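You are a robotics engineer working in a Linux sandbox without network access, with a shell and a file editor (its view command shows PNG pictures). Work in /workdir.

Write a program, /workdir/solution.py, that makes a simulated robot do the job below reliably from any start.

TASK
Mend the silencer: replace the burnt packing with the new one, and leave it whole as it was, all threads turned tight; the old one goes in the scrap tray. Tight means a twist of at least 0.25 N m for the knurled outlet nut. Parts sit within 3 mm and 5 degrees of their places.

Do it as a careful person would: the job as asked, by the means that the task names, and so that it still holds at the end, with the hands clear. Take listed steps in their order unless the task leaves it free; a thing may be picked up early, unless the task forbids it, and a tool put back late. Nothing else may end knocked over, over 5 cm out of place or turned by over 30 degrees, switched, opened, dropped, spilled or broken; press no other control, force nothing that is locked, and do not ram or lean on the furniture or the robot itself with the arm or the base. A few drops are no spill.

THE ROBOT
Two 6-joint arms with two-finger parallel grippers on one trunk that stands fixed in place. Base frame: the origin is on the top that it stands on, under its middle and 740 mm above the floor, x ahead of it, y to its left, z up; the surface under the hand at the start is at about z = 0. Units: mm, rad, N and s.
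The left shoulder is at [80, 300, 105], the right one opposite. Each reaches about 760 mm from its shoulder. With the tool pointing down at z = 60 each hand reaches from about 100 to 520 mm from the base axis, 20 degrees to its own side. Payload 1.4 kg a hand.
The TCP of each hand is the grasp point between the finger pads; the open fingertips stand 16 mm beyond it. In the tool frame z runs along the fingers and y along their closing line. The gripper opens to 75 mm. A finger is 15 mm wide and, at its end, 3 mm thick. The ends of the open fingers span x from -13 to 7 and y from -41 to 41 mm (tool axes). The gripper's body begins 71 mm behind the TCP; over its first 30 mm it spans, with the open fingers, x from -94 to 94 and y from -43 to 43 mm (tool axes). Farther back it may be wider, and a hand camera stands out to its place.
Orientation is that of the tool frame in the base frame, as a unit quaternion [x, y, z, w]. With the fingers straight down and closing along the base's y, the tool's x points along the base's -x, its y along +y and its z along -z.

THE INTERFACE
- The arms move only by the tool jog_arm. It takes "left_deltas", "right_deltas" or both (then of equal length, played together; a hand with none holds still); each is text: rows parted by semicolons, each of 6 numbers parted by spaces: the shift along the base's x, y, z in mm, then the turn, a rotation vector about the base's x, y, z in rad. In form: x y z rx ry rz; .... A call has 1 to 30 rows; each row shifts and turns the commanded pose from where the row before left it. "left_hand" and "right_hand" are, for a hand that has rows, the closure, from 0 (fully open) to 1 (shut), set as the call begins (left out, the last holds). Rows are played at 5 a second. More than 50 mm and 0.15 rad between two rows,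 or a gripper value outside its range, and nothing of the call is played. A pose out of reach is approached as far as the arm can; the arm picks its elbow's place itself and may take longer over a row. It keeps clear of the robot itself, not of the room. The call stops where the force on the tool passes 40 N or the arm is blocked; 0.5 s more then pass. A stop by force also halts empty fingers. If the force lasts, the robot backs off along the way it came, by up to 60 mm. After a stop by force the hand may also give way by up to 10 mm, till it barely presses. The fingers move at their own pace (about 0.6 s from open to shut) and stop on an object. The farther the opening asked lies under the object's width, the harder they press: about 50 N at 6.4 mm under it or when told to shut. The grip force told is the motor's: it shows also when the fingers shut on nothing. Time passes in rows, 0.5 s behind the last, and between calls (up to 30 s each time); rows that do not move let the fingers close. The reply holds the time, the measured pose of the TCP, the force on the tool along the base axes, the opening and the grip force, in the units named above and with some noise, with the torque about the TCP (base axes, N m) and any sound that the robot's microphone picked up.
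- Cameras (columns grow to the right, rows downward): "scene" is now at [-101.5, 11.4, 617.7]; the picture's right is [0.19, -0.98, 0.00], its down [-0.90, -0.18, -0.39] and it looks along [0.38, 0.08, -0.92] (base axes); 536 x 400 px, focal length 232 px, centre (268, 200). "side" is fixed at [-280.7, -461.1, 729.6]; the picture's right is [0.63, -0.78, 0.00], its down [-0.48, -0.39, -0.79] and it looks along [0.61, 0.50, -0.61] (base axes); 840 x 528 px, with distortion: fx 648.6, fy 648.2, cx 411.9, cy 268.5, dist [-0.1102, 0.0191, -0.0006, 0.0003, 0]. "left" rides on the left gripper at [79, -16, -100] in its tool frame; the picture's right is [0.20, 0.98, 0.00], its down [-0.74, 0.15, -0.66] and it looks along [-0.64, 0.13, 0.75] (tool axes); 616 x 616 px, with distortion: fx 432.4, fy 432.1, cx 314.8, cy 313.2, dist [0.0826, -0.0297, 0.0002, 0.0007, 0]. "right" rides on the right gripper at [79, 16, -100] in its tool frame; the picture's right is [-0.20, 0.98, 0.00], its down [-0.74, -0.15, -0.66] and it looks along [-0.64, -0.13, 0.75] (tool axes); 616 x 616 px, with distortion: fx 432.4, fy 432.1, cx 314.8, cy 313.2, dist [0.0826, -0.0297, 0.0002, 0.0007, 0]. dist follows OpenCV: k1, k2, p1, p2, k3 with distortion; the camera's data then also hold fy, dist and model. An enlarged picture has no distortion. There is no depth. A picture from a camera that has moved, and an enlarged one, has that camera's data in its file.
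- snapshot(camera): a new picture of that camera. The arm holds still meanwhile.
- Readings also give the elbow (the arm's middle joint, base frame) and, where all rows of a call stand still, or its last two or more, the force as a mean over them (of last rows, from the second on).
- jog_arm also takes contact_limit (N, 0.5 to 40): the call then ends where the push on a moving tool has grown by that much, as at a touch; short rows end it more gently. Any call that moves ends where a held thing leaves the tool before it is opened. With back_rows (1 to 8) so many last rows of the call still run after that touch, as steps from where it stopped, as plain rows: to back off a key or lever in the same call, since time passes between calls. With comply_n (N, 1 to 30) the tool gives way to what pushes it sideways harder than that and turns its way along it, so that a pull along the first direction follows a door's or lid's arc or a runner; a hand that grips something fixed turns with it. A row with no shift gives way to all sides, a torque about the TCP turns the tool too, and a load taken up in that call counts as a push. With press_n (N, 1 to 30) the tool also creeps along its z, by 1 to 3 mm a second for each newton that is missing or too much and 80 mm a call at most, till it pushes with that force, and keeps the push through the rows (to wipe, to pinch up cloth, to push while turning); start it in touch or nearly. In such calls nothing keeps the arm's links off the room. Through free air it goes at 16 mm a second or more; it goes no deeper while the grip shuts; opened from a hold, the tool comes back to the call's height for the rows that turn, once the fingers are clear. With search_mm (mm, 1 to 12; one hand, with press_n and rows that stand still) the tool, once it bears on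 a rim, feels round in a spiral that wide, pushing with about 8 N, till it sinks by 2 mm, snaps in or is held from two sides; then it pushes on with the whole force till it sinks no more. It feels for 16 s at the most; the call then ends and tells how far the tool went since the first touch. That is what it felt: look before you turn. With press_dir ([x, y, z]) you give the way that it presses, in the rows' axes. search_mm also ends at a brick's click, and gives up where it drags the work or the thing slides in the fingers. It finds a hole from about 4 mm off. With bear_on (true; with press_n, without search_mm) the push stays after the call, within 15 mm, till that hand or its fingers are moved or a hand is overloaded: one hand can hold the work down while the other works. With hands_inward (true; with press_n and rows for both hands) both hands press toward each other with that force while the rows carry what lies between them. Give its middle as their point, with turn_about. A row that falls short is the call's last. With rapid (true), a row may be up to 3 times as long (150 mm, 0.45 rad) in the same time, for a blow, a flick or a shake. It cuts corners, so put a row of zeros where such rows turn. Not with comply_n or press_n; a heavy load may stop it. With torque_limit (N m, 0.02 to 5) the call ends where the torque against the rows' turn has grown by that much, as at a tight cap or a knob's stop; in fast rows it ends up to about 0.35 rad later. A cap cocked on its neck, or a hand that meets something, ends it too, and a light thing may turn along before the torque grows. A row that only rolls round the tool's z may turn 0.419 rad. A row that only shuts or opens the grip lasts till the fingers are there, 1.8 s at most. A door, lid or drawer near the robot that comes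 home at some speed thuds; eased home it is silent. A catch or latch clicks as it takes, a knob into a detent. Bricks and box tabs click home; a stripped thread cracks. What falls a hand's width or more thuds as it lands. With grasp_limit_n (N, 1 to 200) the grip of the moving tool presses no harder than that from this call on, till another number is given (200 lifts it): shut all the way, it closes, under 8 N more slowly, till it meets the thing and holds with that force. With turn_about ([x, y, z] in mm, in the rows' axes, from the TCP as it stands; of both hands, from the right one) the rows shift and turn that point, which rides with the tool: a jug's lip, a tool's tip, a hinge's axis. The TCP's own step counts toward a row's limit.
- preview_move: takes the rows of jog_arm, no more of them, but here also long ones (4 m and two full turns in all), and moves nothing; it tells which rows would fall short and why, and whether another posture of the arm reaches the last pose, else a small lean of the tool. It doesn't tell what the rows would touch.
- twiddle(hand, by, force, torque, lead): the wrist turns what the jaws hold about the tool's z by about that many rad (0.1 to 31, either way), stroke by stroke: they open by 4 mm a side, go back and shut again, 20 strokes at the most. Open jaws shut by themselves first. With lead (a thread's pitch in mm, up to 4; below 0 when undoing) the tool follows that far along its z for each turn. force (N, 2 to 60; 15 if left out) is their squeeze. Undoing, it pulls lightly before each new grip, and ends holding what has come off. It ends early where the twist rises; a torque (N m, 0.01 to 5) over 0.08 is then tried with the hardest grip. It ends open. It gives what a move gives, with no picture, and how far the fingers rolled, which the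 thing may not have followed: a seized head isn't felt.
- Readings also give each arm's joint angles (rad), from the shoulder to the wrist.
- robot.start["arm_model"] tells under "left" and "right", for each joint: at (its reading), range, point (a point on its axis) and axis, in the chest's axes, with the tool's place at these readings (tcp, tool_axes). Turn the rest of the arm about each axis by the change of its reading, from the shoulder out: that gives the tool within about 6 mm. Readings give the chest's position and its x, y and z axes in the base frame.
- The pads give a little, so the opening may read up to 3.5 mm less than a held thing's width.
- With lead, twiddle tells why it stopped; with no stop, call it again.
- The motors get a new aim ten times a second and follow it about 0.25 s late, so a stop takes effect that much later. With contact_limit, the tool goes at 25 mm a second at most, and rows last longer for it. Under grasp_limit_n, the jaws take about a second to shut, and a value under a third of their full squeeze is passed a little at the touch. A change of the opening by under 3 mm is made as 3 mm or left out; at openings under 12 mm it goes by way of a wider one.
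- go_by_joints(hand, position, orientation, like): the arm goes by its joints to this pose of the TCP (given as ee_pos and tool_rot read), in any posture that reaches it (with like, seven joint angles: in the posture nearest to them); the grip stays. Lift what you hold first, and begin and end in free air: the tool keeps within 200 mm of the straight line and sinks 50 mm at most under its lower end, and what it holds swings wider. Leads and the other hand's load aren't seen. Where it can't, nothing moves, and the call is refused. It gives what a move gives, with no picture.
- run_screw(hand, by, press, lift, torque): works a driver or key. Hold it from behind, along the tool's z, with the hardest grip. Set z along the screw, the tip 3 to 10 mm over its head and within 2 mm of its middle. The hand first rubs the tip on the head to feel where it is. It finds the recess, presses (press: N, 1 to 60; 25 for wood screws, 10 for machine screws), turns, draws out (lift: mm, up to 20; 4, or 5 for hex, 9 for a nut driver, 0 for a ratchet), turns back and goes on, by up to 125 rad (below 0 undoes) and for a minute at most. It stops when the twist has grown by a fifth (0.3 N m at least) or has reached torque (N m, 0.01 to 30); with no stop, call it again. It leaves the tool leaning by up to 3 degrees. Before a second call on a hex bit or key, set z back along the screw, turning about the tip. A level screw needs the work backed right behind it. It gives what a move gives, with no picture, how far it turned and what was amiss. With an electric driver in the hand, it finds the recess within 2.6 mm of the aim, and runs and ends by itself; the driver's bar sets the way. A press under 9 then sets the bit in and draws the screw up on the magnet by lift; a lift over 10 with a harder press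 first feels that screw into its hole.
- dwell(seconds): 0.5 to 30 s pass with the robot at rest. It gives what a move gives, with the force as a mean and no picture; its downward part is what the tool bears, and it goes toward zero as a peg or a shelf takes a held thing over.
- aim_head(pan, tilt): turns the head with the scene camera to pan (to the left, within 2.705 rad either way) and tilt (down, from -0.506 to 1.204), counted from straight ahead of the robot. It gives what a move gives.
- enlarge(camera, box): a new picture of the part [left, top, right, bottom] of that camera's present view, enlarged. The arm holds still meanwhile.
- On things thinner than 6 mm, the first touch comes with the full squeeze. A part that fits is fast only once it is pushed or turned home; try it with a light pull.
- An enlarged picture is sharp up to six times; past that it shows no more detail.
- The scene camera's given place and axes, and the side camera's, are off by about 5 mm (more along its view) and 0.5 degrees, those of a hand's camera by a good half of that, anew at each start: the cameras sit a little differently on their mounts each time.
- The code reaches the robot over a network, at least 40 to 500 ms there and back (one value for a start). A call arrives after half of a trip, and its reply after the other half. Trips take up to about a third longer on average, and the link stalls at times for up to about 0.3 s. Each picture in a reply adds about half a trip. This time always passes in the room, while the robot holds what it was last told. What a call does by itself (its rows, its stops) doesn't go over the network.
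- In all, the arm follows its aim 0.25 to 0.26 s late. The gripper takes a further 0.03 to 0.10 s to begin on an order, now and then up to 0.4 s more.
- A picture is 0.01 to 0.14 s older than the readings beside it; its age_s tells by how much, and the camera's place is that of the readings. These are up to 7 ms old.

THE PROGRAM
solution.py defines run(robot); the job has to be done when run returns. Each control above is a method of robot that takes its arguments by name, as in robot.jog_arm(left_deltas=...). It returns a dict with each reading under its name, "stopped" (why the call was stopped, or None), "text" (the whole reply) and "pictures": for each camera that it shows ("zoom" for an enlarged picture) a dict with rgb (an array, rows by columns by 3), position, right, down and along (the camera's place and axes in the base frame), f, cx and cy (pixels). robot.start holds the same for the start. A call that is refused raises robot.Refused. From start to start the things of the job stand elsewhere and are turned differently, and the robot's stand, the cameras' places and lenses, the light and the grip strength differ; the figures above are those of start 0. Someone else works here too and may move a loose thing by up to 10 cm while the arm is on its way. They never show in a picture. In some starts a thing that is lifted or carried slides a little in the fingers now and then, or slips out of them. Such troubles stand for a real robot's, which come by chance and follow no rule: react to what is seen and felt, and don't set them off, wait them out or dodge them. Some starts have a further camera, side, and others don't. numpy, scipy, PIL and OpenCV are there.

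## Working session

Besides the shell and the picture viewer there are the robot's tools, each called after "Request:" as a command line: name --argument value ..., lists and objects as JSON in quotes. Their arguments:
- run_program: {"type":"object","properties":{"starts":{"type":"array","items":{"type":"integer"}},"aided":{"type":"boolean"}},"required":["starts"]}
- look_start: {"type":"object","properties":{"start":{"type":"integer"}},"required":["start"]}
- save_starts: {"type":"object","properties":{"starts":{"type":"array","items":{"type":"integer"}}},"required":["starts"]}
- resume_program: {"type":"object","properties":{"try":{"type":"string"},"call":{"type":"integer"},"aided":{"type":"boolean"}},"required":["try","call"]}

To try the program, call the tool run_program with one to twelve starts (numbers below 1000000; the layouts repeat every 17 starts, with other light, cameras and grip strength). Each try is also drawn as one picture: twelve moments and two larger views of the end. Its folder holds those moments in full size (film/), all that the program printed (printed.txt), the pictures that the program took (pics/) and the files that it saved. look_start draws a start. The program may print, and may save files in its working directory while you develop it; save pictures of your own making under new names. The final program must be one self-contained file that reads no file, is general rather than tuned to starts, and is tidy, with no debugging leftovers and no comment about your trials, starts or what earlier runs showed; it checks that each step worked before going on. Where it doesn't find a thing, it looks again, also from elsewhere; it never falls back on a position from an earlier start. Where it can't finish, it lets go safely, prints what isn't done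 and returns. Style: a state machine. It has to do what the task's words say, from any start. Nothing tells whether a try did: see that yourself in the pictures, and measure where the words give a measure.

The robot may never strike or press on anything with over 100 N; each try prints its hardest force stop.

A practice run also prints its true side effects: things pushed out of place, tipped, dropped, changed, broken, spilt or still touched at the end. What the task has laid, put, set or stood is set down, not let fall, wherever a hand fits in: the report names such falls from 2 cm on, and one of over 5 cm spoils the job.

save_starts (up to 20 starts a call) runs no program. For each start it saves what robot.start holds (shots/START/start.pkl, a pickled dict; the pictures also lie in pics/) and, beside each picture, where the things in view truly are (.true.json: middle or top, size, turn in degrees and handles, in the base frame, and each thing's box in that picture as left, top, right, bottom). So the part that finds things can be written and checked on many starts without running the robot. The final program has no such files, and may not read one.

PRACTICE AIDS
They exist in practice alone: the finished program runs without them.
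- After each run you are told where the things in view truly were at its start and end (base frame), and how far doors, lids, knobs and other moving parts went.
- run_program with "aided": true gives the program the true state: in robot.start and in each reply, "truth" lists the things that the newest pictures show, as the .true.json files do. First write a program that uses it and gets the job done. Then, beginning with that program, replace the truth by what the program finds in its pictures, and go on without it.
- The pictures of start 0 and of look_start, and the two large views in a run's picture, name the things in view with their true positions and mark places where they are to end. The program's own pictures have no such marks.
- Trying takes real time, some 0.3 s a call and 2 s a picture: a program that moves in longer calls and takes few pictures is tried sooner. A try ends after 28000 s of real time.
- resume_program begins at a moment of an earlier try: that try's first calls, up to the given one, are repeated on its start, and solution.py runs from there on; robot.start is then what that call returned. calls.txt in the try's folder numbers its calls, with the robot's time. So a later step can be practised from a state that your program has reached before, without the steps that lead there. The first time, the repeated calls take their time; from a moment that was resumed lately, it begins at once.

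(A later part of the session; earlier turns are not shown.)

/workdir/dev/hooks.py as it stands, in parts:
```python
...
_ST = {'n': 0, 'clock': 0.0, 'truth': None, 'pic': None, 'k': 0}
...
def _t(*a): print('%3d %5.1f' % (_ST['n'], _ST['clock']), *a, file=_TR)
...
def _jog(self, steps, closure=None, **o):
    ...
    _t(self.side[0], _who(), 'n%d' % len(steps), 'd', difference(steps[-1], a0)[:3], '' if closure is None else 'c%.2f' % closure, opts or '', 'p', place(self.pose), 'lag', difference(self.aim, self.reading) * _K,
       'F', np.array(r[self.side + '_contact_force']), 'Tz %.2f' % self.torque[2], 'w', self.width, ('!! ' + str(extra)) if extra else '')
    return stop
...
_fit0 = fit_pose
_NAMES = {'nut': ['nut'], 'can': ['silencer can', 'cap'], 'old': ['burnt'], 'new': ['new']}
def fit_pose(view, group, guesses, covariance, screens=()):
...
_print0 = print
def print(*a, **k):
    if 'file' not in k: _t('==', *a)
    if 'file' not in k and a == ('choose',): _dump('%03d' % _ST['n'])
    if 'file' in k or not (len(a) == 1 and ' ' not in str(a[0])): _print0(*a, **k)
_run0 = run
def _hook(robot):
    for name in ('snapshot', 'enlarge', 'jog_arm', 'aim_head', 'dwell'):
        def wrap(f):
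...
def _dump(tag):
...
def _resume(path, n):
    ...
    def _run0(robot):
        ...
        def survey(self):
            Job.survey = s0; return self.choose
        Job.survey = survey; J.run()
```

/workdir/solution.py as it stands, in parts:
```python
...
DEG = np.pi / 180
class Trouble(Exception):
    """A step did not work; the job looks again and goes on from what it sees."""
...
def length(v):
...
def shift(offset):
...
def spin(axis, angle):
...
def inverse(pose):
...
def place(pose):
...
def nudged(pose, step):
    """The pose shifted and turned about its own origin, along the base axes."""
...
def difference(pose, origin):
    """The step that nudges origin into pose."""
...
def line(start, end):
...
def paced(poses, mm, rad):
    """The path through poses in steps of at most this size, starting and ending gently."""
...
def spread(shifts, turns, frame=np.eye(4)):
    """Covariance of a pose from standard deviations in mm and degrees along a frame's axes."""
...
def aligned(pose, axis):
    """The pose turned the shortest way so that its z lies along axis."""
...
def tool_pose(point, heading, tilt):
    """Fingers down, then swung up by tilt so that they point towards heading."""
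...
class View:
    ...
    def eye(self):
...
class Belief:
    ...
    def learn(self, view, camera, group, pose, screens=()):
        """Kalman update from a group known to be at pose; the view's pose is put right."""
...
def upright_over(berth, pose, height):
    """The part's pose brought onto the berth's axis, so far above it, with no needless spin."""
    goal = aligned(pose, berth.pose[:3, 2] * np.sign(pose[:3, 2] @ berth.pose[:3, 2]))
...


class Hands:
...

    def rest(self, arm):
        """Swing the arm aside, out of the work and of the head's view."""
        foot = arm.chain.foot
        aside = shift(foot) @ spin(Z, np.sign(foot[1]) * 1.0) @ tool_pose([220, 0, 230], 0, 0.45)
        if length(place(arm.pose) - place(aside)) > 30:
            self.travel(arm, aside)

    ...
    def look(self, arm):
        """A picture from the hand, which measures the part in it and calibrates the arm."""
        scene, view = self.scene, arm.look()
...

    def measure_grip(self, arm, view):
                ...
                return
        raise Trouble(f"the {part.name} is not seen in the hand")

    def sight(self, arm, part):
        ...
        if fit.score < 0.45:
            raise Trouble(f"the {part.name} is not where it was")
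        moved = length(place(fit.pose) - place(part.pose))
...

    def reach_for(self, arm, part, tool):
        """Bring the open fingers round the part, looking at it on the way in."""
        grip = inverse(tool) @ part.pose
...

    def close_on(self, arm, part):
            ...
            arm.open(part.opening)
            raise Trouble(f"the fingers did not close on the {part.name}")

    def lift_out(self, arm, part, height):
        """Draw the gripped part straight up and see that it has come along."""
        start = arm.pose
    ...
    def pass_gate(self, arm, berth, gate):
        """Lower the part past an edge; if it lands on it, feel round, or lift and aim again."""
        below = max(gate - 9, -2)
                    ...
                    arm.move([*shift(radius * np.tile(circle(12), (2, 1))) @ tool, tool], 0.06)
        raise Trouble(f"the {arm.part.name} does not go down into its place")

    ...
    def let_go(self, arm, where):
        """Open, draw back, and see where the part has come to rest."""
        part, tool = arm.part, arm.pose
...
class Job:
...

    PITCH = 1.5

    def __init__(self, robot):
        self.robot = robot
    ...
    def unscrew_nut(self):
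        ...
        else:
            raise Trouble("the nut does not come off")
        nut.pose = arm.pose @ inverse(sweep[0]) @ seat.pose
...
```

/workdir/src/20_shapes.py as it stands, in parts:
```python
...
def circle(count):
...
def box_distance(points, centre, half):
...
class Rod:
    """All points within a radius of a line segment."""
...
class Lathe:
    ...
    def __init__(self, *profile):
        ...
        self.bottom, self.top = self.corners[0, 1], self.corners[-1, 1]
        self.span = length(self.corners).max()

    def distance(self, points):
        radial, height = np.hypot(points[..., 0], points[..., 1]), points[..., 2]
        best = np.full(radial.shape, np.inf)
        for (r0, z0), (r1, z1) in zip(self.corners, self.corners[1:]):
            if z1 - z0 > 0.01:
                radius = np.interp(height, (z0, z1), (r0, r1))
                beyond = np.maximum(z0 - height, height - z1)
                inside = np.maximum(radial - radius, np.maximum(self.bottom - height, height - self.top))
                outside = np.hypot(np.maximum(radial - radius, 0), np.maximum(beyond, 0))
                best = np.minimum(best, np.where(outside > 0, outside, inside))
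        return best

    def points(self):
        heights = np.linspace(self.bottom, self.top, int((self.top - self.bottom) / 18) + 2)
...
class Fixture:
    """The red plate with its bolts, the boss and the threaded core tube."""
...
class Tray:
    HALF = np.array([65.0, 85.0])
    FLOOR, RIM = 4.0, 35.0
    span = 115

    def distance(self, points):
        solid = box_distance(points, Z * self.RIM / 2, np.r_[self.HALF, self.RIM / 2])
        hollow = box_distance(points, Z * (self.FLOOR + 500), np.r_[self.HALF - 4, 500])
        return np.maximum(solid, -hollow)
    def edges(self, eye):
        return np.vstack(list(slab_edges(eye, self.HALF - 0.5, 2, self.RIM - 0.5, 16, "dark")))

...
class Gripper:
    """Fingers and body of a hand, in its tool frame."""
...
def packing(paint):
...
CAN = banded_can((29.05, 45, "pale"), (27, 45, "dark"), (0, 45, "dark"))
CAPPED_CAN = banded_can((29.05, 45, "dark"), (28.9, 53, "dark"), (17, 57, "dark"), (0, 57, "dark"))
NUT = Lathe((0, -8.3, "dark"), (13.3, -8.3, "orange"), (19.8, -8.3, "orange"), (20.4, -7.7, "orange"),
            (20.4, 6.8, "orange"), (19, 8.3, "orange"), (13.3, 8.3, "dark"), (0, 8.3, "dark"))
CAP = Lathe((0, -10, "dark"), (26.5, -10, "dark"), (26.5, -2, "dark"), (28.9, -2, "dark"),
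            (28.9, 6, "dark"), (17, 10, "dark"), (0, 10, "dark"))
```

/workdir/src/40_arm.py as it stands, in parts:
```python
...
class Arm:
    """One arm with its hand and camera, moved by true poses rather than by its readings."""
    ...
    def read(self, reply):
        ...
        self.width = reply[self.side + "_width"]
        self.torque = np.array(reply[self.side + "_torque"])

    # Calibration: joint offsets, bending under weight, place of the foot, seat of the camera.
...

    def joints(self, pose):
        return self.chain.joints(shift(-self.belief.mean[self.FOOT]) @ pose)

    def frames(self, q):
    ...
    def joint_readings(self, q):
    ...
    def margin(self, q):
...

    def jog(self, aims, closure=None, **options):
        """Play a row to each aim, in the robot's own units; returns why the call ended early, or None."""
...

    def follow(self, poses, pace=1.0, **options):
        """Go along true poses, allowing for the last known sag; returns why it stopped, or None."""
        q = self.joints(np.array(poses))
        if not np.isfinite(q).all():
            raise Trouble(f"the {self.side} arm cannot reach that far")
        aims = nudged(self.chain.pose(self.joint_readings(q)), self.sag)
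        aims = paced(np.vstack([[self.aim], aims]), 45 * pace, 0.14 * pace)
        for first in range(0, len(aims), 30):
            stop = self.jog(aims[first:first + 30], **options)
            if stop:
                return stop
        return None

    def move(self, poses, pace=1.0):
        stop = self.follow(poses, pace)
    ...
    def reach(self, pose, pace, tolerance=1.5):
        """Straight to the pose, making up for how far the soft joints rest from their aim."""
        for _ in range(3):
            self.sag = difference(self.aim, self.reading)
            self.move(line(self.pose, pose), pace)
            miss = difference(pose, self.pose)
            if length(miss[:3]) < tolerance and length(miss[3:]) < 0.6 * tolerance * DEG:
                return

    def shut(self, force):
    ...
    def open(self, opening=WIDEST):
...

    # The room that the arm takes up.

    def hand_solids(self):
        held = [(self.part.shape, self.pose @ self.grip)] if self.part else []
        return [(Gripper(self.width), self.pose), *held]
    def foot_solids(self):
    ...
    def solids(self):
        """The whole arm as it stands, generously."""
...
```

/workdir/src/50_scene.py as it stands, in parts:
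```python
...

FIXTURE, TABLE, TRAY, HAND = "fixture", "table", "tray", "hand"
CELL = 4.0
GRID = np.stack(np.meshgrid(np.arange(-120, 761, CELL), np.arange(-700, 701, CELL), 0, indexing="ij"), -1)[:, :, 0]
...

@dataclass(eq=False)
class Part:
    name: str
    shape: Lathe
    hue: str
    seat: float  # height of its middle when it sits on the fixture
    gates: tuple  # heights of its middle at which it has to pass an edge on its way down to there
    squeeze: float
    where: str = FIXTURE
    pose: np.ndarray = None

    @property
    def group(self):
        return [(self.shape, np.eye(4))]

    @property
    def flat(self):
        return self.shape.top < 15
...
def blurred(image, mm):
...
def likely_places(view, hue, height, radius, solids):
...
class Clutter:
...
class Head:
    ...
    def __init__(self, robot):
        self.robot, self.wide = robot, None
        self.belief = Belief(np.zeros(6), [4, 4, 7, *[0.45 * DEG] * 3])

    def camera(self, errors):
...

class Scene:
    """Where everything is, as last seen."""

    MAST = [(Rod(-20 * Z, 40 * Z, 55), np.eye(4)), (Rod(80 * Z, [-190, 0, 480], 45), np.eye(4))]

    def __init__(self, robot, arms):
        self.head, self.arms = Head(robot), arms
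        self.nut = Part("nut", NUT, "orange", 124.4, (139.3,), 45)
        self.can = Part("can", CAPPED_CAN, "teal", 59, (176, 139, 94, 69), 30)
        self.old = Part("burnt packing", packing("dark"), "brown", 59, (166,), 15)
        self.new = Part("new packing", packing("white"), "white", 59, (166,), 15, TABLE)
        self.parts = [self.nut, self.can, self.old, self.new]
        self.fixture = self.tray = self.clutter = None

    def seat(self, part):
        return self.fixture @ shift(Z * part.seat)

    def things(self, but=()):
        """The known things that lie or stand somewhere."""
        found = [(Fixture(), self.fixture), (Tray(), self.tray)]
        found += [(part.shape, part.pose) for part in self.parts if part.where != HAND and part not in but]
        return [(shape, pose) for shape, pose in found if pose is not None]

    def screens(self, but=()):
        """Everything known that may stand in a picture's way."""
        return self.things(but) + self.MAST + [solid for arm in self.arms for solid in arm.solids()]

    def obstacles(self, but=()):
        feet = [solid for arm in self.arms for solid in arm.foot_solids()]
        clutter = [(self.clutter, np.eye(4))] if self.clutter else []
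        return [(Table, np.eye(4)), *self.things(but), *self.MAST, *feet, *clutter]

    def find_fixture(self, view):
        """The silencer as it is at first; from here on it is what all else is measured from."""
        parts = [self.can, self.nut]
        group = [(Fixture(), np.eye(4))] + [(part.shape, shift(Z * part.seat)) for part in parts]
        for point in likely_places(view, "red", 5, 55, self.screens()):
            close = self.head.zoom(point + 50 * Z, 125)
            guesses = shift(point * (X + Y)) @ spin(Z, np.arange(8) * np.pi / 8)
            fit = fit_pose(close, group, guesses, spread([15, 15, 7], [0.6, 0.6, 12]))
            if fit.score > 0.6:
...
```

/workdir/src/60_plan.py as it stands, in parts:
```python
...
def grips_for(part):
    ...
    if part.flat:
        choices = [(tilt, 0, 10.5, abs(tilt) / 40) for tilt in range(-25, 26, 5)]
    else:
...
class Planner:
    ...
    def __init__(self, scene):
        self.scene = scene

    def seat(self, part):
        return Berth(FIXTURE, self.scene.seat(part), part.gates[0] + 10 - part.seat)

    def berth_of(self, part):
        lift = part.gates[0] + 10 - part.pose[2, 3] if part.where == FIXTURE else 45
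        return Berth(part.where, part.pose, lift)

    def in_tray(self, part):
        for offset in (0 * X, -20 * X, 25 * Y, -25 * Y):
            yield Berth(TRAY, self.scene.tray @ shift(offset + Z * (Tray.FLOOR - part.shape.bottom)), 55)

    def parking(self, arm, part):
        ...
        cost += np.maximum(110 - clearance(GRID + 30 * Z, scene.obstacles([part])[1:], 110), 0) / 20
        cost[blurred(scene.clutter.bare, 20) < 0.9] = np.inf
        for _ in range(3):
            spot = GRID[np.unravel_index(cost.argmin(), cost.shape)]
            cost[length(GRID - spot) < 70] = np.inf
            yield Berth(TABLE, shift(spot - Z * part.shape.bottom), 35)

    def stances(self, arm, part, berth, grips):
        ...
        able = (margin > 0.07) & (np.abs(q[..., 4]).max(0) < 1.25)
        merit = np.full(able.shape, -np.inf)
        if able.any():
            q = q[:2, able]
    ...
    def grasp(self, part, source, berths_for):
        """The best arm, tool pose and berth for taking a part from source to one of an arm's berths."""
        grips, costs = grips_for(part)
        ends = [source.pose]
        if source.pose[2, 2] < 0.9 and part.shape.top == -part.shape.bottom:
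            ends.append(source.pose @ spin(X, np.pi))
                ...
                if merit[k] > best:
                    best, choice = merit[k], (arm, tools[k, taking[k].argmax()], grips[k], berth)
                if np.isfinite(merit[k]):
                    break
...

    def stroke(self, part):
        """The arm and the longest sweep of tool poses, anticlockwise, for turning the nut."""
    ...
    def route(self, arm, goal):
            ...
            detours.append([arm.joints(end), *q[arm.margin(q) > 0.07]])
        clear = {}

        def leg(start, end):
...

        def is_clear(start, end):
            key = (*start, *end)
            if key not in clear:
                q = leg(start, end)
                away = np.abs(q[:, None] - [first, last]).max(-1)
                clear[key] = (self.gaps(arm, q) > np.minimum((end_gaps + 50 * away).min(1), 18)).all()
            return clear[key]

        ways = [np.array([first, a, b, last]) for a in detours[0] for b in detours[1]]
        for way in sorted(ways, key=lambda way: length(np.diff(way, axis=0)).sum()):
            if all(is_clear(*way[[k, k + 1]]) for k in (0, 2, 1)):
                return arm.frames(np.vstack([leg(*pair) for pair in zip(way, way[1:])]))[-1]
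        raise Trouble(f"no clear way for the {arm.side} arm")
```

```bash
cd /workdir && cp -r src /tmp/src_v1
python3 - <<'E'
def sub(f,a,b,n=1):
    s=open(f).read(); assert s.count(a)>=1,(f,a); open(f,'w').write(s.replace(a,b) if n==0 else s.replace(a,b,n))
def cut(f,a,b,new):
    s=open(f).read(); i=s.index(a); j=s.index(b,i) if b else len(s); open(f,'w').write(s[:i]+new+s[j:])
# ---- shapes
f='src/20_shapes.py'
sub(f,'''        self.span = length(self.corners).max()
''','''        self.span = length(self.corners).max()
        self.reversible = np.abs(self.corners - self.corners[::-1] * [1, -1]).max() < 1.5

    def standing(self):
        return shift(-Z * self.bottom)

    def lying(self, headings):
        return shift(Z * self.radius) @ spin(Z, headings) @ spin(Y, np.pi / 2)

    def rests(self):
        """The ways in which it can rest on the table."""
        if self.reversible:
            return [self.standing(), *self.lying(np.arange(9) * np.pi / 9)]
        return [self.standing(), shift(Z * self.top) @ spin(X, np.pi), *self.lying(np.arange(12) * np.pi / 6)]
''')
sub(f,'''    FLOOR, RIM = 4.0, 35.0
    span = 115

    def distance(self, points):
        solid = box_distance(points, Z * self.RIM / 2, np.r_[self.HALF, self.RIM / 2])
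''','''    FLOOR = 4.0
    bottom, top, radius, span = 0.0, 35.0, 65.0, 115.0

    @staticmethod
    def rests():
        return spin(Z, np.arange(8) * np.pi / 8)

    def points(self):
        return circle(24) * np.r_[self.HALF, 0] + Z * self.top / 2

    def distance(self, points):
        solid = box_distance(points, Z * self.top / 2, np.r_[self.HALF, self.top / 2])
''')
sub(f,'self.RIM - 0.5','self.top - 0.5')
# ---- arm
f='src/40_arm.py'
cut(f,'    def jog(self','    def follow(','''    def rows(self, aims):
        """The aims as rows, rounded as the robot rounds them, and the aim that they end at."""
        rows, last = [], self.aim
        for aim in aims:
            step = difference(aim, last)
            step = np.r_[step[:3].round(1), step[3:].round(4)]
            last = nudged(last, step)
            rows.append(" ".join(f"{value:.4f}" for value in step))
        return {self.side + "_deltas": ";".join(rows)}, last

    def jog(self, aims, closure=None, **options):
        """Play a row to each aim; returns why the call ended early, or None."""
        rows, last = self.rows(aims)
        hand = {} if closure is None else {self.side + "_hand": closure}
        reply = self.robot.jog_arm(**rows, **hand, **options)
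        self.read(reply)
        stop = reply["stopped"] or next((key for key in reply if "out of reach" in key), None)
        self.aim = self.reading if stop else last
        return stop

    def aims(self, q):
        """What to command so that the joints truly come to q, allowing for the last known sag."""
        return nudged(self.chain.pose(self.joint_readings(q)), self.sag)

    def keeps_clear_of_itself(self, poses):
        """Ask the robot whether it would let the arm swing to the first pose and go through the others."""
        q = self.joints(np.array([self.pose, *poses]))
        rows, _ = self.rows(self.aims(np.vstack([np.linspace(q[0], q[1], 20)[1:], q[2:]])))
        return "fall short" not in self.robot.preview_move(**rows)["text"]

''')
cut(f,'    def follow(','    def move(','''    def follow(self, poses, pace=1.0, **options):
        """Go along true poses; returns why it stopped, or None."""
        q = self.joints(np.array(poses))
        if not np.isfinite(q).all():
            raise Trouble(f"the {self.side} arm cannot reach that far")
        aims = paced(np.vstack([[self.aim], self.aims(q)]), 45 * pace, 0.14 * pace)
        for batch in np.array_split(aims, (len(aims) + 29) // 30):
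            stop = self.jog(batch, **options)
            if stop:
                return stop
        return None

''')
sub(f,'''            self.sag = difference(self.aim, self.reading)
            self.move(line(self.pose, pose), pace)
            miss = difference(pose, self.pose)
            if length(miss[:3]) < tolerance and length(miss[3:]) < 0.6 * tolerance * DEG:
                return
''','''            self.note_sag()
            self.move(line(self.pose, pose), pace)
            miss = difference(pose, self.pose)
            if length(miss[:3] * [1, 1, 0.6]) < tolerance and length(miss[3:]) < 0.6 * tolerance * DEG:
                return

    def note_sag(self):
        self.sag = difference(self.aim, self.reading)
''')
sub(f,'''    # The room that''','''    def spans(self, part):
        """Whether the fingers are as far apart as this part is wide."""
        return abs(self.width + 1.5 - 2 * part.shape.radius) < 4.5

    # The room that''')
sub(f,'''        self.torque = np.array(reply[self.side + "_torque"])
''','')
sub('dev/hooks.py',"self.torque[2]","r[self.side + '_torque'][2]")
# ---- scene
f='src/50_scene.py'
sub(f,'FIXTURE, TABLE, TRAY, HAND = "fixture", "table", "tray", "hand"','FIXTURE, TABLE, TRAY, HAND, LOST = "fixture", "table", "tray", "hand", "lost"')
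cut(f,'@dataclass(eq=False)','    @property\n    def group','''@dataclass(eq=False)
class Part:
    name: str
    shape: object
    hue: str
    seat: float = 0.0  # height of its middle when it sits on the fixture
    gates: tuple = ()  # heights of its middle at which it has to pass an edge on its way down to there
    squeeze: float = 0.0
    where: str = LOST
    pose: np.ndarray = None

''')
cut(f,'class Scene:',None,'''class Scene:
    """Where everything is, as last seen."""

    MAST = [(Rod(-20 * Z, 40 * Z, 55), np.eye(4)), (Rod(80 * Z, [-190, 0, 480], 45), np.eye(4))]
    THREAD = 6.0  # how far the nut runs down its thread

    def __init__(self, robot, arms):
        self.head, self.arms = Head(robot), arms
        self.tray = Part("scrap tray", Tray(), "dark")
        self.old = Part("burnt packing", packing("dark"), "brown", 59, (166,), 15)
        self.new = Part("new packing", packing("white"), "white", 59, (166,), 15)
        self.can = Part("can", CAPPED_CAN, "teal", 59, (176, 139, 94, 69), 30)
        self.cap = Part("end cap", CAP, "dark", 106, (141, 114), 25)
        self.nut = Part("nut", NUT, "orange", 124.4, (139.3,), 45)
        self.fixture = self.clutter = None

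    @property
    def parts(self):
        """From the bottom up; the cap counts as part of the can as long as it sits in it."""
        return [self.old, self.new, self.can, *([self.cap] if self.can.shape is CAN else []), self.nut]

    @property
    def stack(self):
        return [part for part in self.parts if part.where == FIXTURE]

    def seat(self, part):
        return self.fixture @ shift(Z * part.seat)

    def seated(self, part):
        leeway = 3.5 + self.THREAD * (part is self.nut)
        return part.where == FIXTURE and part.pose[2, 3] < part.seat + leeway

    def things(self, but=()):
        """The known things that lie or stand somewhere."""
        loose = [part for part in (self.tray, *self.parts) if part.where not in (HAND, LOST) and part not in but]
        return [(Fixture(), self.fixture)] * (self.fixture is not None) + [(part.shape, part.pose) for part in loose]

    def screens(self, but=()):
        """Everything known that may stand in a picture's way."""
        return self.things(but) + self.MAST + [solid for arm in self.arms for solid in arm.solids()]

    def obstacles(self, but=()):
        feet = [solid for arm in self.arms for solid in arm.foot_solids()]
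        clutter = [(self.clutter, np.eye(4))] if self.clutter else []
        return [(Table, np.eye(4)), *self.things(but), *self.MAST, *feet, *clutter]

    def update(self, view):
        """Check the loose things against a view, and look for those that are not where they were."""
        if self.fixture is None and not (view is self.head.wide and self.find_fixture(view)):
            return
        for part in (self.tray, self.old, self.new, self.can, self.nut):
            self.keep_track(part, view)
        if self.can.where != LOST and self.nut.where != FIXTURE:
            self.check_cap(view)
        if self.cap in self.parts:
            self.keep_track(self.cap, view)

    def missing(self):
        return [part for part in (self.tray, *self.parts) if part.where == LOST]

    def keep_track(self, part, view):
        if part.where == LOST:
            if not self.find_on_core(part, view):
                self.find(part, view, np.inf)
        elif part.where != FIXTURE and not self.confirm(part, view):
            self.find(part, view, 140)
        if part is not self.tray and part.where in (TABLE, TRAY):
            inside = self.tray.where != LOST and (np.abs(place(inverse(self.tray.pose) @ part.pose))[:2] < Tray.HALF).all()
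            part.where = TRAY if inside else TABLE

    def closer(self, view, point, radius):
        return self.head.zoom(point, radius) if view is self.head.wide else view

    def find_fixture(self, view):
        """The silencer as it is at first; from here on it is what all else is measured from."""
        parts = [self.can, self.nut]
        group = [(Fixture(), np.eye(4))] + [(part.shape, shift(Z * part.seat)) for part in parts]
        for point in likely_places(view, "red", 5, 55, self.screens()):
            close = self.head.zoom(point + 50 * Z, 125)
            guesses = shift(point * (X + Y)) @ spin(Z, np.arange(8) * np.pi / 8)
            fit = fit_pose(close, group, guesses, spread([15, 15, 7], [0.6, 0.6, 12]))
            if fit.score > 0.6:
                sight = place(fit.pose) - close.eye
                self.fixture = aligned(shift(-0.7 * sight * fit.pose[2, 3] / sight[2]) @ fit.pose, Z)
                self.fixture[2, 3] = 0
                self.head.belief.learn(close, self.head.camera, group, self.fixture)
                view.pose = self.head.camera(self.head.belief.mean)
                for part in (*parts, self.old):
                    part.pose, part.where = self.seat(part), FIXTURE
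                return True
        return False

    def recognise(self, part, view, guesses, covariance):
        """The pose of the part if the view shows both its outline and its colour there, else None."""
        screens = self.screens([part])
        fit = fit_pose(view, part.group, guesses, covariance, screens)
        shown = fit.score > 0.55 and fit.count > 25
        return fit.pose if shown and painted_share(view, part.shape, fit.pose, part.hue, screens) > 0.15 else None

    def confirm(self, part, view):
        close = self.closer(view, place(part.pose), part.shape.span + 25)
        return self.recognise(part, close, [part.pose], spread([4, 4, 2], 2)) is not None

    def find(self, part, view, within):
        """Search the table for the part, up to so far from where it was."""
        shape = part.shape
        height = min(shape.radius, (shape.top - shape.bottom) / 2)
        for point in likely_places(view, part.hue, height, shape.radius, self.screens([part])):
            if part.pose is None or length(point - place(part.pose)) < within:
                close = self.closer(view, point, shape.span + 30)
                guesses = shift(point * (X + Y)) @ shape.rests()
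                pose = self.recognise(part, close, guesses, spread([12, 12, 1], [1, 1, 14]))
                if pose is not None:
                    part.pose, part.where = pose, TABLE
                    return

    def find_on_core(self, part, view):
        """See whether a part that got away has slid down the core."""
        if part.pose is None or not part.gates or length((place(part.pose) - place(self.fixture))[:2]) > 60:
            return False
        heights = np.array([part.seat + self.THREAD * (part is self.nut), *part.gates])
        close = self.closer(view, place(self.fixture) + 110 * Z, 110)
        pose = self.recognise(part, close, self.fixture @ shift(np.outer(heights, Z)), spread([1.5, 1.5, 3], 1.5))
        if pose is not None:
            part.pose, part.where = pose, FIXTURE
        return pose is not None

    def check_cap(self, view):
        """See whether the cap sits in the can, and in which end."""
        can, cap = self.can, self.cap
        close = self.closer(view, place(can.pose), 90)
        screens = self.screens([can, cap]) + [(CAN, can.pose)]
        ends = [end for end in (can.pose, can.pose @ spin(X, np.pi)) if end[2, 2] > -0.5]
        fits = [fit_pose(close, cap.group, [end @ shift(Z * (cap.seat - can.seat))], spread(1, 1), screens)
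                for end in ends]
        best = int(np.argmax([fit.merit for fit in fits]))
        if fits[best].score > 0.55:
            can.shape, can.pose = CAPPED_CAN, ends[best]
        elif can.shape is CAPPED_CAN and fits[0].count > 25:
            can.shape, cap.pose, cap.where = CAN, fits[0].pose, LOST


''')
# ---- planner
f='src/60_plan.py'
sub(f,'''        choices = [(tilt, 0, 10.5, abs(tilt) / 40) for tilt in range(-25, 26, 5)]''','''        choices = [(tilt, 0, 10.5, abs(tilt) / 40) for tilt in (*range(-25, 26, 5), -75, -65, -55, 55, 65, 75)]''')
sub(f,'''        self.scene = scene

    def seat''','''        self.scene = scene
        self.shunned = []  # tool poses that have led to trouble

    def seat''')
sub(f,"if part.where == FIXTURE else 45\n        return Berth(part.where, part.pose, lift)","if part.where == FIXTURE else 45\n        return Berth(part.where, part.pose, max(lift, 10))")
sub(f,"self.scene.tray @ shift(offset + Z * (Tray.FLOOR - part.shape.bottom)), 55)","self.scene.tray.pose @ shift(offset + Z * Tray.FLOOR) @ part.shape.standing(), 55)")
sub(f,'''        cost[blurred(scene.clutter.bare, 20) < 0.9] = np.inf
        for _ in range(3):
            spot = GRID[np.unravel_index(cost.argmin(), cost.shape)]
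            cost[length(GRID - spot) < 70] = np.inf
            yield Berth(TABLE, shift(spot - Z * part.shape.bottom), 35)
''','''        cost[(blurred(scene.clutter.bare, 20) < 0.9) | (GRID[..., 0] < 120)] = np.inf
        spots = []
        for _ in range(3):
            spots.append(GRID[np.unravel_index(cost.argmin(), cost.shape)])
            cost[length(GRID - spots[-1]) < 70] = np.inf
        for rest in (part.shape.standing(), *part.shape.lying(np.arange(8) * np.pi / 4)):
            yield from (Berth(TABLE, shift(spot) @ rest, 35) for spot in spots)
''')
sub(f,'''        merit = np.full(able.shape, -np.inf)
''','''        for pose in self.shunned:
            apart = difference(tools, pose)
            able &= (length(apart[..., :3]) > 150) | (length(apart[..., 3:]) > 12 * DEG)
        merit = np.full(able.shape, -np.inf)
''')
sub(f,"if source.pose[2, 2] < 0.9 and part.shape.top == -part.shape.bottom:","if source.pose[2, 2] < 0.9 and part.shape.reversible:")
sub(f,'''    def stroke(self, part):''','''    def placement(self, arm, berths):
        """The first berth that suits the held part, the tool pose, and how far short the hand must stop."""
        for berth in berths:
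            for gap in (0, 4, 8, 14):
                raised = Berth(berth.where, shift(Z * gap) @ berth.pose, berth.lift - gap)
                tools, merit = self.stances(arm, arm.part, raised, arm.grip[None])
                if np.isfinite(merit).any():
                    return berth, shift(-Z * gap) @ tools[0, merit.argmax()], gap
        raise Trouble(f"the {arm.part.name} cannot be put down the way it is held")

    def stroke(self, part):''')
sub(f,"        grips, costs = grips_for(part)\n        best, choice = 3, None","        grips, costs = grips_for(part)\n        grips, costs = grips[costs < 1], costs[costs < 1]\n        best, choice = 3, None")
sub(f,'''        def is_clear(start, end):
            key = (*start, *end)
            if key not in clear:
                q = leg(start, end)
                away = np.abs(q[:, None] - [first, last]).max(-1)
                clear[key] = (self.gaps(arm, q) > np.minimum((end_gaps + 50 * away).min(1), 18)).all()
            return clear[key]

        ways = [np.array([first, a, b, last]) for a in detours[0] for b in detours[1]]
        for way in sorted(ways, key=lambda way: length(np.diff(way, axis=0)).sum()):
            if all(is_clear(*way[[k, k + 1]]) for k in (0, 2, 1)):
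                return arm.frames(np.vstack([leg(*pair) for pair in zip(way, way[1:])]))[-1]
''','''        def narrowest(start, end):
            """The least gap on a leg, leaving out what the closeness to either end excuses."""
            key = (*start, *end)
            if key not in known:
                q = leg(start, end)
                gaps = self.gaps(arm, q)
                excused = gaps > (end_gaps + 50 * np.abs(q[:, None] - [first, last]).max(-1)).min(1)
                known[key] = gaps[~excused].min(initial=np.inf)
            return known[key]

        ways = [np.array([first, a, b, last]) for a in detours[0] for b in detours[1]]
        ways.sort(key=lambda way: length(np.diff(way, axis=0)).sum())
        for least in (18, 8):
            for way in ways:
                if all(narrowest(*way[[k, k + 1]]) > least for k in (0, 2, 1)):
                    return arm.frames(np.vstack([leg(*pair) for pair in zip(way, way[1:])]))[-1]
''')
sub(f,"        clear = {}\n","        known = {}\n")
E
cat > src/70_hands.py <<'E'
# ------------------------------------------------------------------ handling

def centred_over(berth, pose, height):
    """The part's pose brought onto the berth's axis, so far above it, with no needless spin."""
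    goal = aligned(pose, berth.pose[:3, 2] * np.sign(pose[:3, 2] @ berth.pose[:3, 2]))
    goal[:3, 3] = place(berth.pose) + Z * height
    return goal


class Hands:
    """Takes parts, puts them down and turns the nut, guided by the hand cameras."""

    PITCH = 1.5

    def __init__(self, scene, planner):
        self.scene, self.planner = scene, planner
        self.stance = None  # the tool pose that a hand last set out for

    # Getting about.

    def travel(self, arm, goal):
        self.stance = goal
        arm.move(self.planner.route(arm, goal), 0.6 if arm.part else 1.0)

    @staticmethod
    def post(arm, swing, out, up, tilt):
        """A tool pose in the arm's own plane, swung outwards about its foot."""
        foot = arm.chain.foot
        return shift(foot) @ spin(Z, np.sign(foot[1]) * swing) @ tool_pose([out, 0, up], 0, tilt)

    def rest(self, arm):
        """Swing the arm aside, out of the work and of the head's view."""
        aside = self.post(arm, 1.0, 220, 230, 0.45)
        if length(place(arm.pose) - place(aside)) > 30:
            self.travel(arm, aside)

    def back_off(self, arm, distance):
        """Draw the open hand back along its fingers, as far as the joints allow."""
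        poses = arm.pose @ shift(np.outer(np.linspace(0, -distance, 13)[1:], Z))
        count = np.r_[arm.margin(arm.joints(poses)) > 0.02, False].argmin()
        if count:
            arm.note_sag()
            arm.move(poses[:count], 0.4)

    # Looking.

    def views(self):
        """Pictures of the table: from the head, then also from each hand in turn as it looks about."""
        scene = self.scene
        yield scene.head.look()
        for arm in scene.arms:
            for swing in (0.9, -0.7, -1.3):
                self.travel(arm, self.post(arm, swing, 190, 185, 0.15))
                yield scene.head.look()
                yield self.look(arm)
            self.rest(arm)

    def look(self, arm):
        """A picture from the hand, which measures the part in it and calibrates the arm."""
        scene, view = self.scene, arm.look()
        if arm.part:
            self.measure_grip(arm, view)
        if scene.fixture is not None:
            firm = [scene.can] * scene.seated(scene.can)
            group = [(Fixture(), np.eye(4))] + [(part.shape, shift(Z * part.seat)) for part in firm]
            screens = scene.things(firm)[1:] + scene.MAST + arm.hand_solids()
            arm.belief.learn(view, arm.camera, group, scene.fixture, screens)
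        return view

    @staticmethod
    def measure_grip(arm, view):
        """Find the part between the fingers, looking further if it seems to have slid."""
        part, tool = arm.part, arm.pose
        screens, fits = [(Gripper(arm.width), tool)], []
        for mm, degrees, swings in ((1.5, 2, [0]), (6, 8, [0]), (10, 10, [-0.6, -0.3, 0.3, 0.6])):
            guesses = tool @ spin(Y, np.array(swings)) @ arm.grip
            fits.append(fit_pose(view, part.group, guesses, spread([mm, 1, mm], [1, degrees, 1], tool), screens))
            if fits[-1].score > 0.65:
                break
        best = fits[np.argmax([fit.score - 0.06 * k for k, fit in enumerate(fits)])]
        if best.score < 0.45 or not arm.spans(part):
            raise Trouble(f"the {part.name} is not seen in the hand")
        arm.grip = inverse(tool) @ best.pose

    def sight(self, arm, part):
        """Measure a resting part with the hand camera."""
        view = self.look(arm)
        screens = self.scene.things([part]) + arm.hand_solids()
        slopes = arm.belief.slopes(arm.camera, part.pose)
        loose = spread([1, 1, 2], 0.7) if part.where == FIXTURE else spread([6, 6, 1], [1, 1, 6])
        fit = fit_pose(view, part.group, [part.pose], slopes @ arm.belief.covariance @ slopes.T + loose, screens)
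        if fit.score < 0.45:
            part.where = LOST
            raise Trouble(f"the {part.name} is not where it was")
        part.pose = fit.pose

    # Taking.

    def reach_for(self, arm, part, tool):
        """Bring the open fingers round the part, looking at it on the way in."""
        grip = inverse(tool) @ part.pose
        arm.open(part.opening)
        self.travel(arm, tool @ shift(-Z * (part.approach + 8)))
        for back in (part.approach, 0.4 * part.approach, 0):
            self.sight(arm, part)
            arm.reach(part.pose @ inverse(grip) @ shift(-Z * back), 0.3, 3 if back else 1.5)

    @staticmethod
    def close_on(arm, part):
        arm.shut(part.squeeze)
        if not arm.spans(part):
            raise Trouble(f"the fingers did not close on the {part.name}")

    def lift(self, arm, part):
        """Draw the gripped part straight up and see that it has come along."""
        height, start = self.planner.berth_of(part).lift, arm.pose
        arm.part, arm.grip, part.where = part, inverse(start) @ part.pose, HAND
        for rise in sorted({min(14, height), height}):
            arm.reach(shift(Z * rise) @ start, 0.2, 2.5)
            self.look(arm)

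    # Putting down.

    @staticmethod
    def tool_over(arm, berth, height):
        return centred_over(berth, arm.load, height) @ inverse(arm.grip)

    @staticmethod
    def height_over(arm, berth):
        return arm.load[2, 3] - berth.pose[2, 3]

    def steer(self, arm, berth, height):
        """Bring the part to this height over its berth, true on the berth's axis."""
        arm.reach(self.tool_over(arm, berth, height), 0.15, 2)
        self.look(arm)

    def sink(self, arm, berth, height):
        """Lower the part softly, whether it gets there or comes to bear on something."""
        tool = self.tool_over(arm, berth, height)
        arm.move(line(arm.pose, tool), 0.06)
        self.look(arm)
        return tool

    def pass_gate(self, arm, berth, gate):
        """Lower the part past an edge; if it lands on it, feel round, or lift and aim again."""
        for _ in range(3):
            for above in (9, 6, 3):
                self.steer(arm, berth, gate + above)
            tool = self.sink(arm, berth, gate - 9)
            for radius in (2.5, 4.5):
                if self.height_over(arm, berth) > gate - 4:
                    arm.move([*shift(radius * np.tile(circle(12), (2, 1))) @ tool, tool], 0.06)
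                    self.look(arm)
            if self.height_over(arm, berth) <= gate - 4:
                return
        raise Trouble(f"the {arm.part.name} does not go down into its place")

    def clear_core(self, arm):
        """If the held part is still round the core, draw it off upwards."""
        seat = self.planner.seat(arm.part)
        if length((place(arm.load) - place(seat.pose))[:2]) < 15 and self.height_over(arm, seat) < seat.lift - 5:
            arm.reach(shift(Z * (seat.lift - self.height_over(arm, seat))) @ arm.pose, 0.2, 2.5)

    def put(self, arm, berths):
        """Carry the held part to one of the berths, set it down there and let go."""
        scene, part = self.scene, arm.part
        berth, tool, gap = self.planner.placement(arm, berths)
        self.clear_core(arm)
        self.travel(arm, shift(Z * berth.lift) @ tool)
        view = self.look(arm)
        if berth.where == TRAY and not (scene.confirm(scene.tray, view) or scene.confirm(scene.tray, scene.head.look())):
            scene.tray.where = LOST
            scene.find(scene.tray, scene.head.wide, 140)
            raise Trouble("the scrap tray is not where it was")
        for gate in part.gates if berth.where == FIXTURE else ():
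            self.pass_gate(arm, berth, gate - part.seat)
        if not (berth.where == FIXTURE and part is scene.nut):
            self.set_down(arm, berth, gap)
        self.let_go(arm, berth.where)

    def set_down(self, arm, berth, gap):
        if self.height_over(arm, berth) > 12:
            self.steer(arm, berth, 7 + gap / 2)
        for push in (4, 10, 18):
            self.sink(arm, berth, gap / 2 - push)
            if self.height_over(arm, berth) < gap + (2.5 if berth.where == FIXTURE else 6):
                return
        raise Trouble(f"the {arm.part.name} does not come down to its place")

    def let_go(self, arm, where):
        """Open, draw back, and see where the part has come to rest."""
        part = arm.part
        part.pose, part.where = arm.load, where
        arm.open(part.opening)
        self.back_off(arm, part.approach)
        self.sight(arm, part)

    # Turning the nut.

    def stroke(self, arm, sweep, sense, pace, **options):
        """Swing the open hand back, grip the nut and turn it along the sweep, following the thread."""
        nut = self.scene.nut
        level = shift(Z * (nut.pose[2, 3] - nut.seat)) @ sweep
        here = length(difference(level, arm.pose)[:, 3:]).argmin()
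        arm.move(level[here::-1])
        arm.sag[:3] += 0.6 * difference(level[0], arm.pose)[:3]
        self.close_on(arm, nut)
        start = arm.pose
        climb = sense * self.PITCH * np.arange(len(sweep)) / len(AROUND) + min(2 * sense, 0)
        stop = arm.follow(shift(np.outer(climb, Z)) @ level, pace, **options)
        if stop and "torque" not in stop:
            raise Trouble(f"the {arm.side} arm stopped: {stop}")
        nut.pose = centred_over(self.planner.seat(nut), nut.pose, nut.pose[2, 3] - nut.seat)
        return bool(stop), length(difference(arm.pose, start)[3:])

    @staticmethod
    def comes_away(arm):
        """Pull lightly on what the fingers hold; if it stays, relax again."""
        aim, height = arm.aim, arm.pose[2, 3]
        arm.jog(shift(np.outer([2, 6, 8], Z)) @ aim)
        if arm.pose[2, 3] > height + 4.5:
            return True
        arm.jog([aim])
        return False

    def release_nut(self, arm):
        """Open the fingers; returns how far the nut still is over its seat."""
        nut = self.scene.nut
        arm.open(nut.opening)
        self.sight(arm, nut)
        return nut.pose[2, 3] - nut.seat


E
cat > src/80_job.py <<'E'
# ----------------------------------------------------------------------- job

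class Job:
    """The state machine: each state is a method that returns the next state, or None at the end."""

    MOST_STATES, MOST_SETBACKS = 200, 20
    TWIST = 0.4  # N m, with a margin over the 0.25 that is asked

    def __init__(self, robot):
        self.robot = robot
        self.scene = Scene(robot, [Arm(robot, "left"), Arm(robot, "right")])
        self.planner = Planner(self.scene)
        self.hands = Hands(self.scene, self.planner)
        self.part = self.goal = None  # the part being moved, and where it is to go
        self.deliveries = 0  # tries at putting it down
        self.tight = False

    def run(self):
        state, setbacks = self.survey, 0
        for _ in range(self.MOST_STATES):
            try:
                state = state()
            except (Trouble, self.robot.Refused) as trouble:
                print(f"Setback: {trouble}.")
                state, setbacks = self.recover, setbacks + 1
            if state is None or setbacks > self.MOST_SETBACKS:
                break
        self.stand_down()
        undone = self.undone()
        print("Not done: " + "; ".join(undone) + "." if undone else "The silencer is mended.")

    # States.

    def survey(self):
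        """Hands aside, then look until everything is accounted for."""
        scene = self.scene
        for arm in scene.arms:
            self.hands.rest(arm)
        for view in self.hands.views():
            scene.update(view)
            if not scene.missing():
                break
        for arm in scene.arms:
            self.hands.rest(arm)
        if scene.missing():
            raise Trouble("not found: " + ", ".join(part.name for part in scene.missing()))
        if scene.clutter is None:
            scene.clutter = Clutter(scene.head.look(), scene.screens())
        return self.choose

    def choose(self):
        """Strip the core of whatever is wrong on it, then build it up in order."""
        scene = self.scene
        stack, wanted = scene.stack, scene.parts[1:]
        if stack != wanted[:len(stack)] or not all(map(scene.seated, stack)):
            self.part, self.goal = stack[-1], TRAY if stack[-1] is scene.old else TABLE
            return self.unscrew_nut if self.part is scene.nut else self.pick_up
        if scene.old.where != TRAY:
            self.part, self.goal = scene.old, TRAY
            return self.pick_up
        if len(stack) < len(wanted):
            self.part, self.goal = wanted[len(stack)], FIXTURE
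            return self.pick_up
        return None if self.tight else self.tighten_nut

    def unscrew_nut(self):
        hands, nut = self.hands, self.scene.nut
        self.tight = False
        arm, sweep = self.reach_for_nut()
        for _ in range(25):
            hands.stroke(arm, sweep, 1, 1.0)
            gripped = arm.pose
            if hands.comes_away(arm):
                nut.pose = arm.pose @ inverse(gripped) @ nut.pose
                self.part, self.goal, self.deliveries = nut, TABLE, 0
                hands.lift(arm, nut)
                return self.deliver
            hands.release_nut(arm)
        raise Trouble("the nut does not come off")

    def pick_up(self):
        """Take the part in a grip that suits its goal, or else a stop on the table on the way there."""
        part = self.part
        choice = self.clear_grasp()
        if choice is None:
            self.goal = TABLE
            choice = self.clear_grasp()
        if choice is None:
            self.planner.shunned.clear()
            raise Trouble(f"no hand has room to take the {part.name}")
        arm, tool, grip = choice
        part.pose, self.deliveries = tool @ grip, 0
        self.hands.reach_for(arm, part, tool)
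        self.hands.close_on(arm, part)
        self.hands.lift(arm, part)
        return self.deliver

    def deliver(self):
        """Put the held part where it is to go; if that keeps failing, on the table for a new grip."""
        arm = self.loaded_arm()
        self.deliveries += 1
        if self.deliveries > 2 or self.goal == TRAY and self.scene.tray.where == LOST:
            self.goal = TABLE
        self.hands.put(arm, self.berths(arm))
        return self.survey

    def tighten_nut(self):
        """Run the nut down until the twist stops it twice in a row; start afresh if it binds or won't bite."""
        hands, nut = self.hands, self.scene.nut
        arm, sweep = self.reach_for_nut()
        heights, stopped = [nut.pose[2, 3] - nut.seat], False
        while not self.tight:
            was_stopped, pace = stopped, 0.3 if stopped else 0.5 if heights[-1] < 2 else 0.8
            stopped, turned = hands.stroke(arm, sweep[::-1], -1, pace, torque_limit=self.TWIST)
            heights.append(hands.release_nut(arm))
            firm = was_stopped and stopped and turned < 0.5
            self.tight = firm and heights[-1] < 2.2
            if not self.tight and (firm or len(heights) > 8 and heights[-1] > heights[-9] - 1):
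                print("Setback: the nut does not run down its thread.")
                hands.back_off(arm, nut.approach)
                return self.unscrew_nut
        hands.back_off(arm, nut.approach)
        return self.survey

    def recover(self):
        """Find out what the hands still hold, get them clear, and go on from there."""
        hands = self.hands
        self.planner.shunned += [hands.stance] * (hands.stance is not None)
        hands.stance = None
        arm = self.loaded_arm()
        if arm:
            arm.jog([arm.aim])
            if arm.spans(arm.part):
                arm.note_sag()
                return self.deliver
            arm.part.pose, arm.part.where = arm.load, LOST
        for arm in self.scene.arms:
            if not hands.resting(arm):
                arm.open()
                hands.back_off(arm, 70)
        return self.survey

    # Helpers of the states.

    def loaded_arm(self):
        return next((arm for arm in self.scene.arms if arm.part), None)

    def berths(self, arm):
        if self.goal == FIXTURE:
            return [self.planner.seat(self.part)]
        return self.planner.in_tray(self.part) if self.goal == TRAY else self.planner.parking(arm, self.part)

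    def clear_grasp(self):
        """The best grasp that the robot does not refuse for being too near itself."""
        for _ in range(40):
            choice = self.planner.grasp(self.part, self.planner.berth_of(self.part), self.berths)
            if choice is None:
                break
            arm, tool, _ = choice
            way = tool @ shift(np.outer([-self.part.approach - 8, -self.part.approach / 2, 5], Z))
            if arm.keeps_clear_of_itself([*way, shift(30 * Z) @ tool]):
                return choice
            self.planner.shunned.append(tool)
        return None

    def reach_for_nut(self):
        nut = self.scene.nut
        arm, sweep = self.planner.stroke(nut)
        nut.pose = centred_over(self.planner.seat(nut), self.scene.seat(nut), nut.pose[2, 3] - nut.seat)
        self.hands.reach_for(arm, nut, shift(Z * (nut.pose[2, 3] - nut.seat)) @ sweep[len(sweep) // 2])
        return arm, sweep

    def stand_down(self):
        """Set down whatever is still held, and take the hands away."""
        for arm in self.scene.arms:
            try:
                if arm.part:
                    arm.follow(line(arm.pose, shift(-Z * arm.load[2, 3]) @ arm.pose), 0.3, contact_limit=12)
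                    arm.part.pose, arm.part.where = arm.load, LOST
                if not self.hands.resting(arm):
                    arm.open()
                    self.hands.back_off(arm, 70)
                    self.hands.rest(arm)
            except (Trouble, self.robot.Refused) as trouble:
                print(f"The {arm.side} hand could not get clear: {trouble}.")

    def undone(self):
        scene = self.scene
        undone = [f"the {part.name} is not in its place" for part in scene.parts[1:] if not scene.seated(part)]
        undone += ["the burnt packing is not in the scrap tray"] * (scene.old.where != TRAY)
        return undone + ["the nut has not been tightened"] * (not self.tight)


def run(robot):
    Job(robot).run()
E
python3 - <<'E'
def sub(f,a,b,n=1):
    s=open(f).read(); assert s.count(a)>=1,(f,a); open(f,'w').write(s.replace(a,b) if n==0 else s.replace(a,b,n))
sub('src/70_hands.py','''    def rest(self, arm):
        """Swing the arm aside, out of the work and of the head's view."""
        aside = self.post(arm, 1.0, 220, 230, 0.45)
        if length(place(arm.pose) - place(aside)) > 30:
            self.travel(arm, aside)
''','''    def resting(self, arm):
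        return length(place(arm.pose) - place(self.post(arm, *self.ASIDE))) < 30

    def rest(self, arm):
        """Swing the arm aside, out of the work and of the head's view."""
        if not self.resting(arm):
            self.travel(arm, self.post(arm, *self.ASIDE))
''')
sub('src/70_hands.py','    PITCH = 1.5\n','    PITCH = 1.5\n    ASIDE = (1.0, 220, 230, 0.45)\n')
sub('src/40_arm.py','''    def joints(self, pose):
        return self.chain.joints(shift(-''','''    @property
    def load(self):
        return self.pose @ self.grip

    def joints(self, pose):
        return self.chain.joints(shift(-''')
sub('src/40_arm.py','self.part.shape, self.pose @ self.grip)','self.part.shape, self.load)')
sub('src/50_scene.py','''        self.robot, self.wide = robot, None
''','''        self.robot, self.wide = robot, None
        robot.aim_head(pan=0.0, tilt=1.0)
''')
sub('src/60_plan.py','"""The best arm, tool pose and berth for taking a part from source to one of an arm\'s berths."""','"""The best arm, tool pose and grip for taking a part from source to one of an arm\'s berths."""')
sub('src/60_plan.py','grips[k], berth)\n','grips[k])\n')
h='dev/hooks.py'
sub(h,"""    if 'file' not in k and a == ('choose',): _dump('%03d' % _ST['n'])
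    if 'file' in k or not (len(a) == 1 and ' ' not in str(a[0])): _print0(*a, **k)
""","""    _print0('@%d' % _ST['n'], *[str(v)[:110] for v in a], **k)
def _state(name):
    f = getattr(Job, name)
    def g(self):
        _t('==', name, getattr(self.part, 'name', ''), self.goal, [(p.name[:3], p.where[:3]) for p in self.scene.parts] if name == 'choose' else '')
        if name in ('choose', 'recover'): _ST['next'] = self.next = name; _dump('%03d' % _ST['n'])
        return f(self)
    setattr(Job, name, g)
for _n in ('survey', 'choose', 'unscrew_nut', 'pick_up', 'deliver', 'tighten_nut', 'recover'): _state(_n)
_share0 = painted_share
def painted_share(view, shape, pose, hue, screens):
    v = _share0(view, shape, pose, hue, screens); _t('   share', hue, '%.2f' % v); return v
""")
sub(h,"('snapshot', 'enlarge', 'jog_arm', 'aim_head', 'dwell')","('snapshot', 'enlarge', 'jog_arm', 'aim_head', 'dwell', 'preview_move')")
sub(h,"Job.survey = s0; return self.choose","Job.survey = s0; return getattr(self, self.next)")
sub(h,"'can': ['silencer can', 'cap'],","'can': ['silencer can', 'cap'], 'cap': ['cap'], 'Tra': ['tray'],")
E
./build.sh dev/hooks.py; cat > /tmp/t12.py <<'E'
exec(open('/workdir/dev/env.py').read())
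class FR:
    def aim_head(s,**k): pass
r=FR();r.start=pickle.load(open('shots/0/start.pkl','rb'));J=Job(r)
for a in J.scene.arms:
  for sw in (0.9,-0.7,-1.3):
    p=J.hands.post(a,sw,190,185,0.15);q=a.joints(p);print(q,a.margin(q),J.planner.gaps(a,q[None]))
print(NUT.reversible,CAN.reversible,CAP.reversible,CAPPED_CAN.reversible,packing('white').reversible)
E
python3 /tmp/t12.py; python3 -m pyflakes solution.py 2>&1 | head
```

```text
1845 solution.py
[ 0.9  -0.25  1.55  1.7  -0.   -0.  ] 0.0822933306640059 [30.]
[-0.7  -0.25  1.55  1.7   0.    0.  ] 0.08229333066353406 [30.]
[-1.3  -0.25  1.55  1.7   0.    0.  ] 0.08229333066323385 [30.]
[-0.9  -0.25  1.55  1.69 -0.   -0.  ] 0.08219143956459996 [30.]
[ 0.7  -0.25  1.55  1.69 -0.   -0.  ] 0.08219143954818575 [30.]
[ 1.3  -0.25  1.55  1.69  0.    0.  ] 0.08219143955004626 [30.]
True True False False True
python3.13: No module named pyflakes
```

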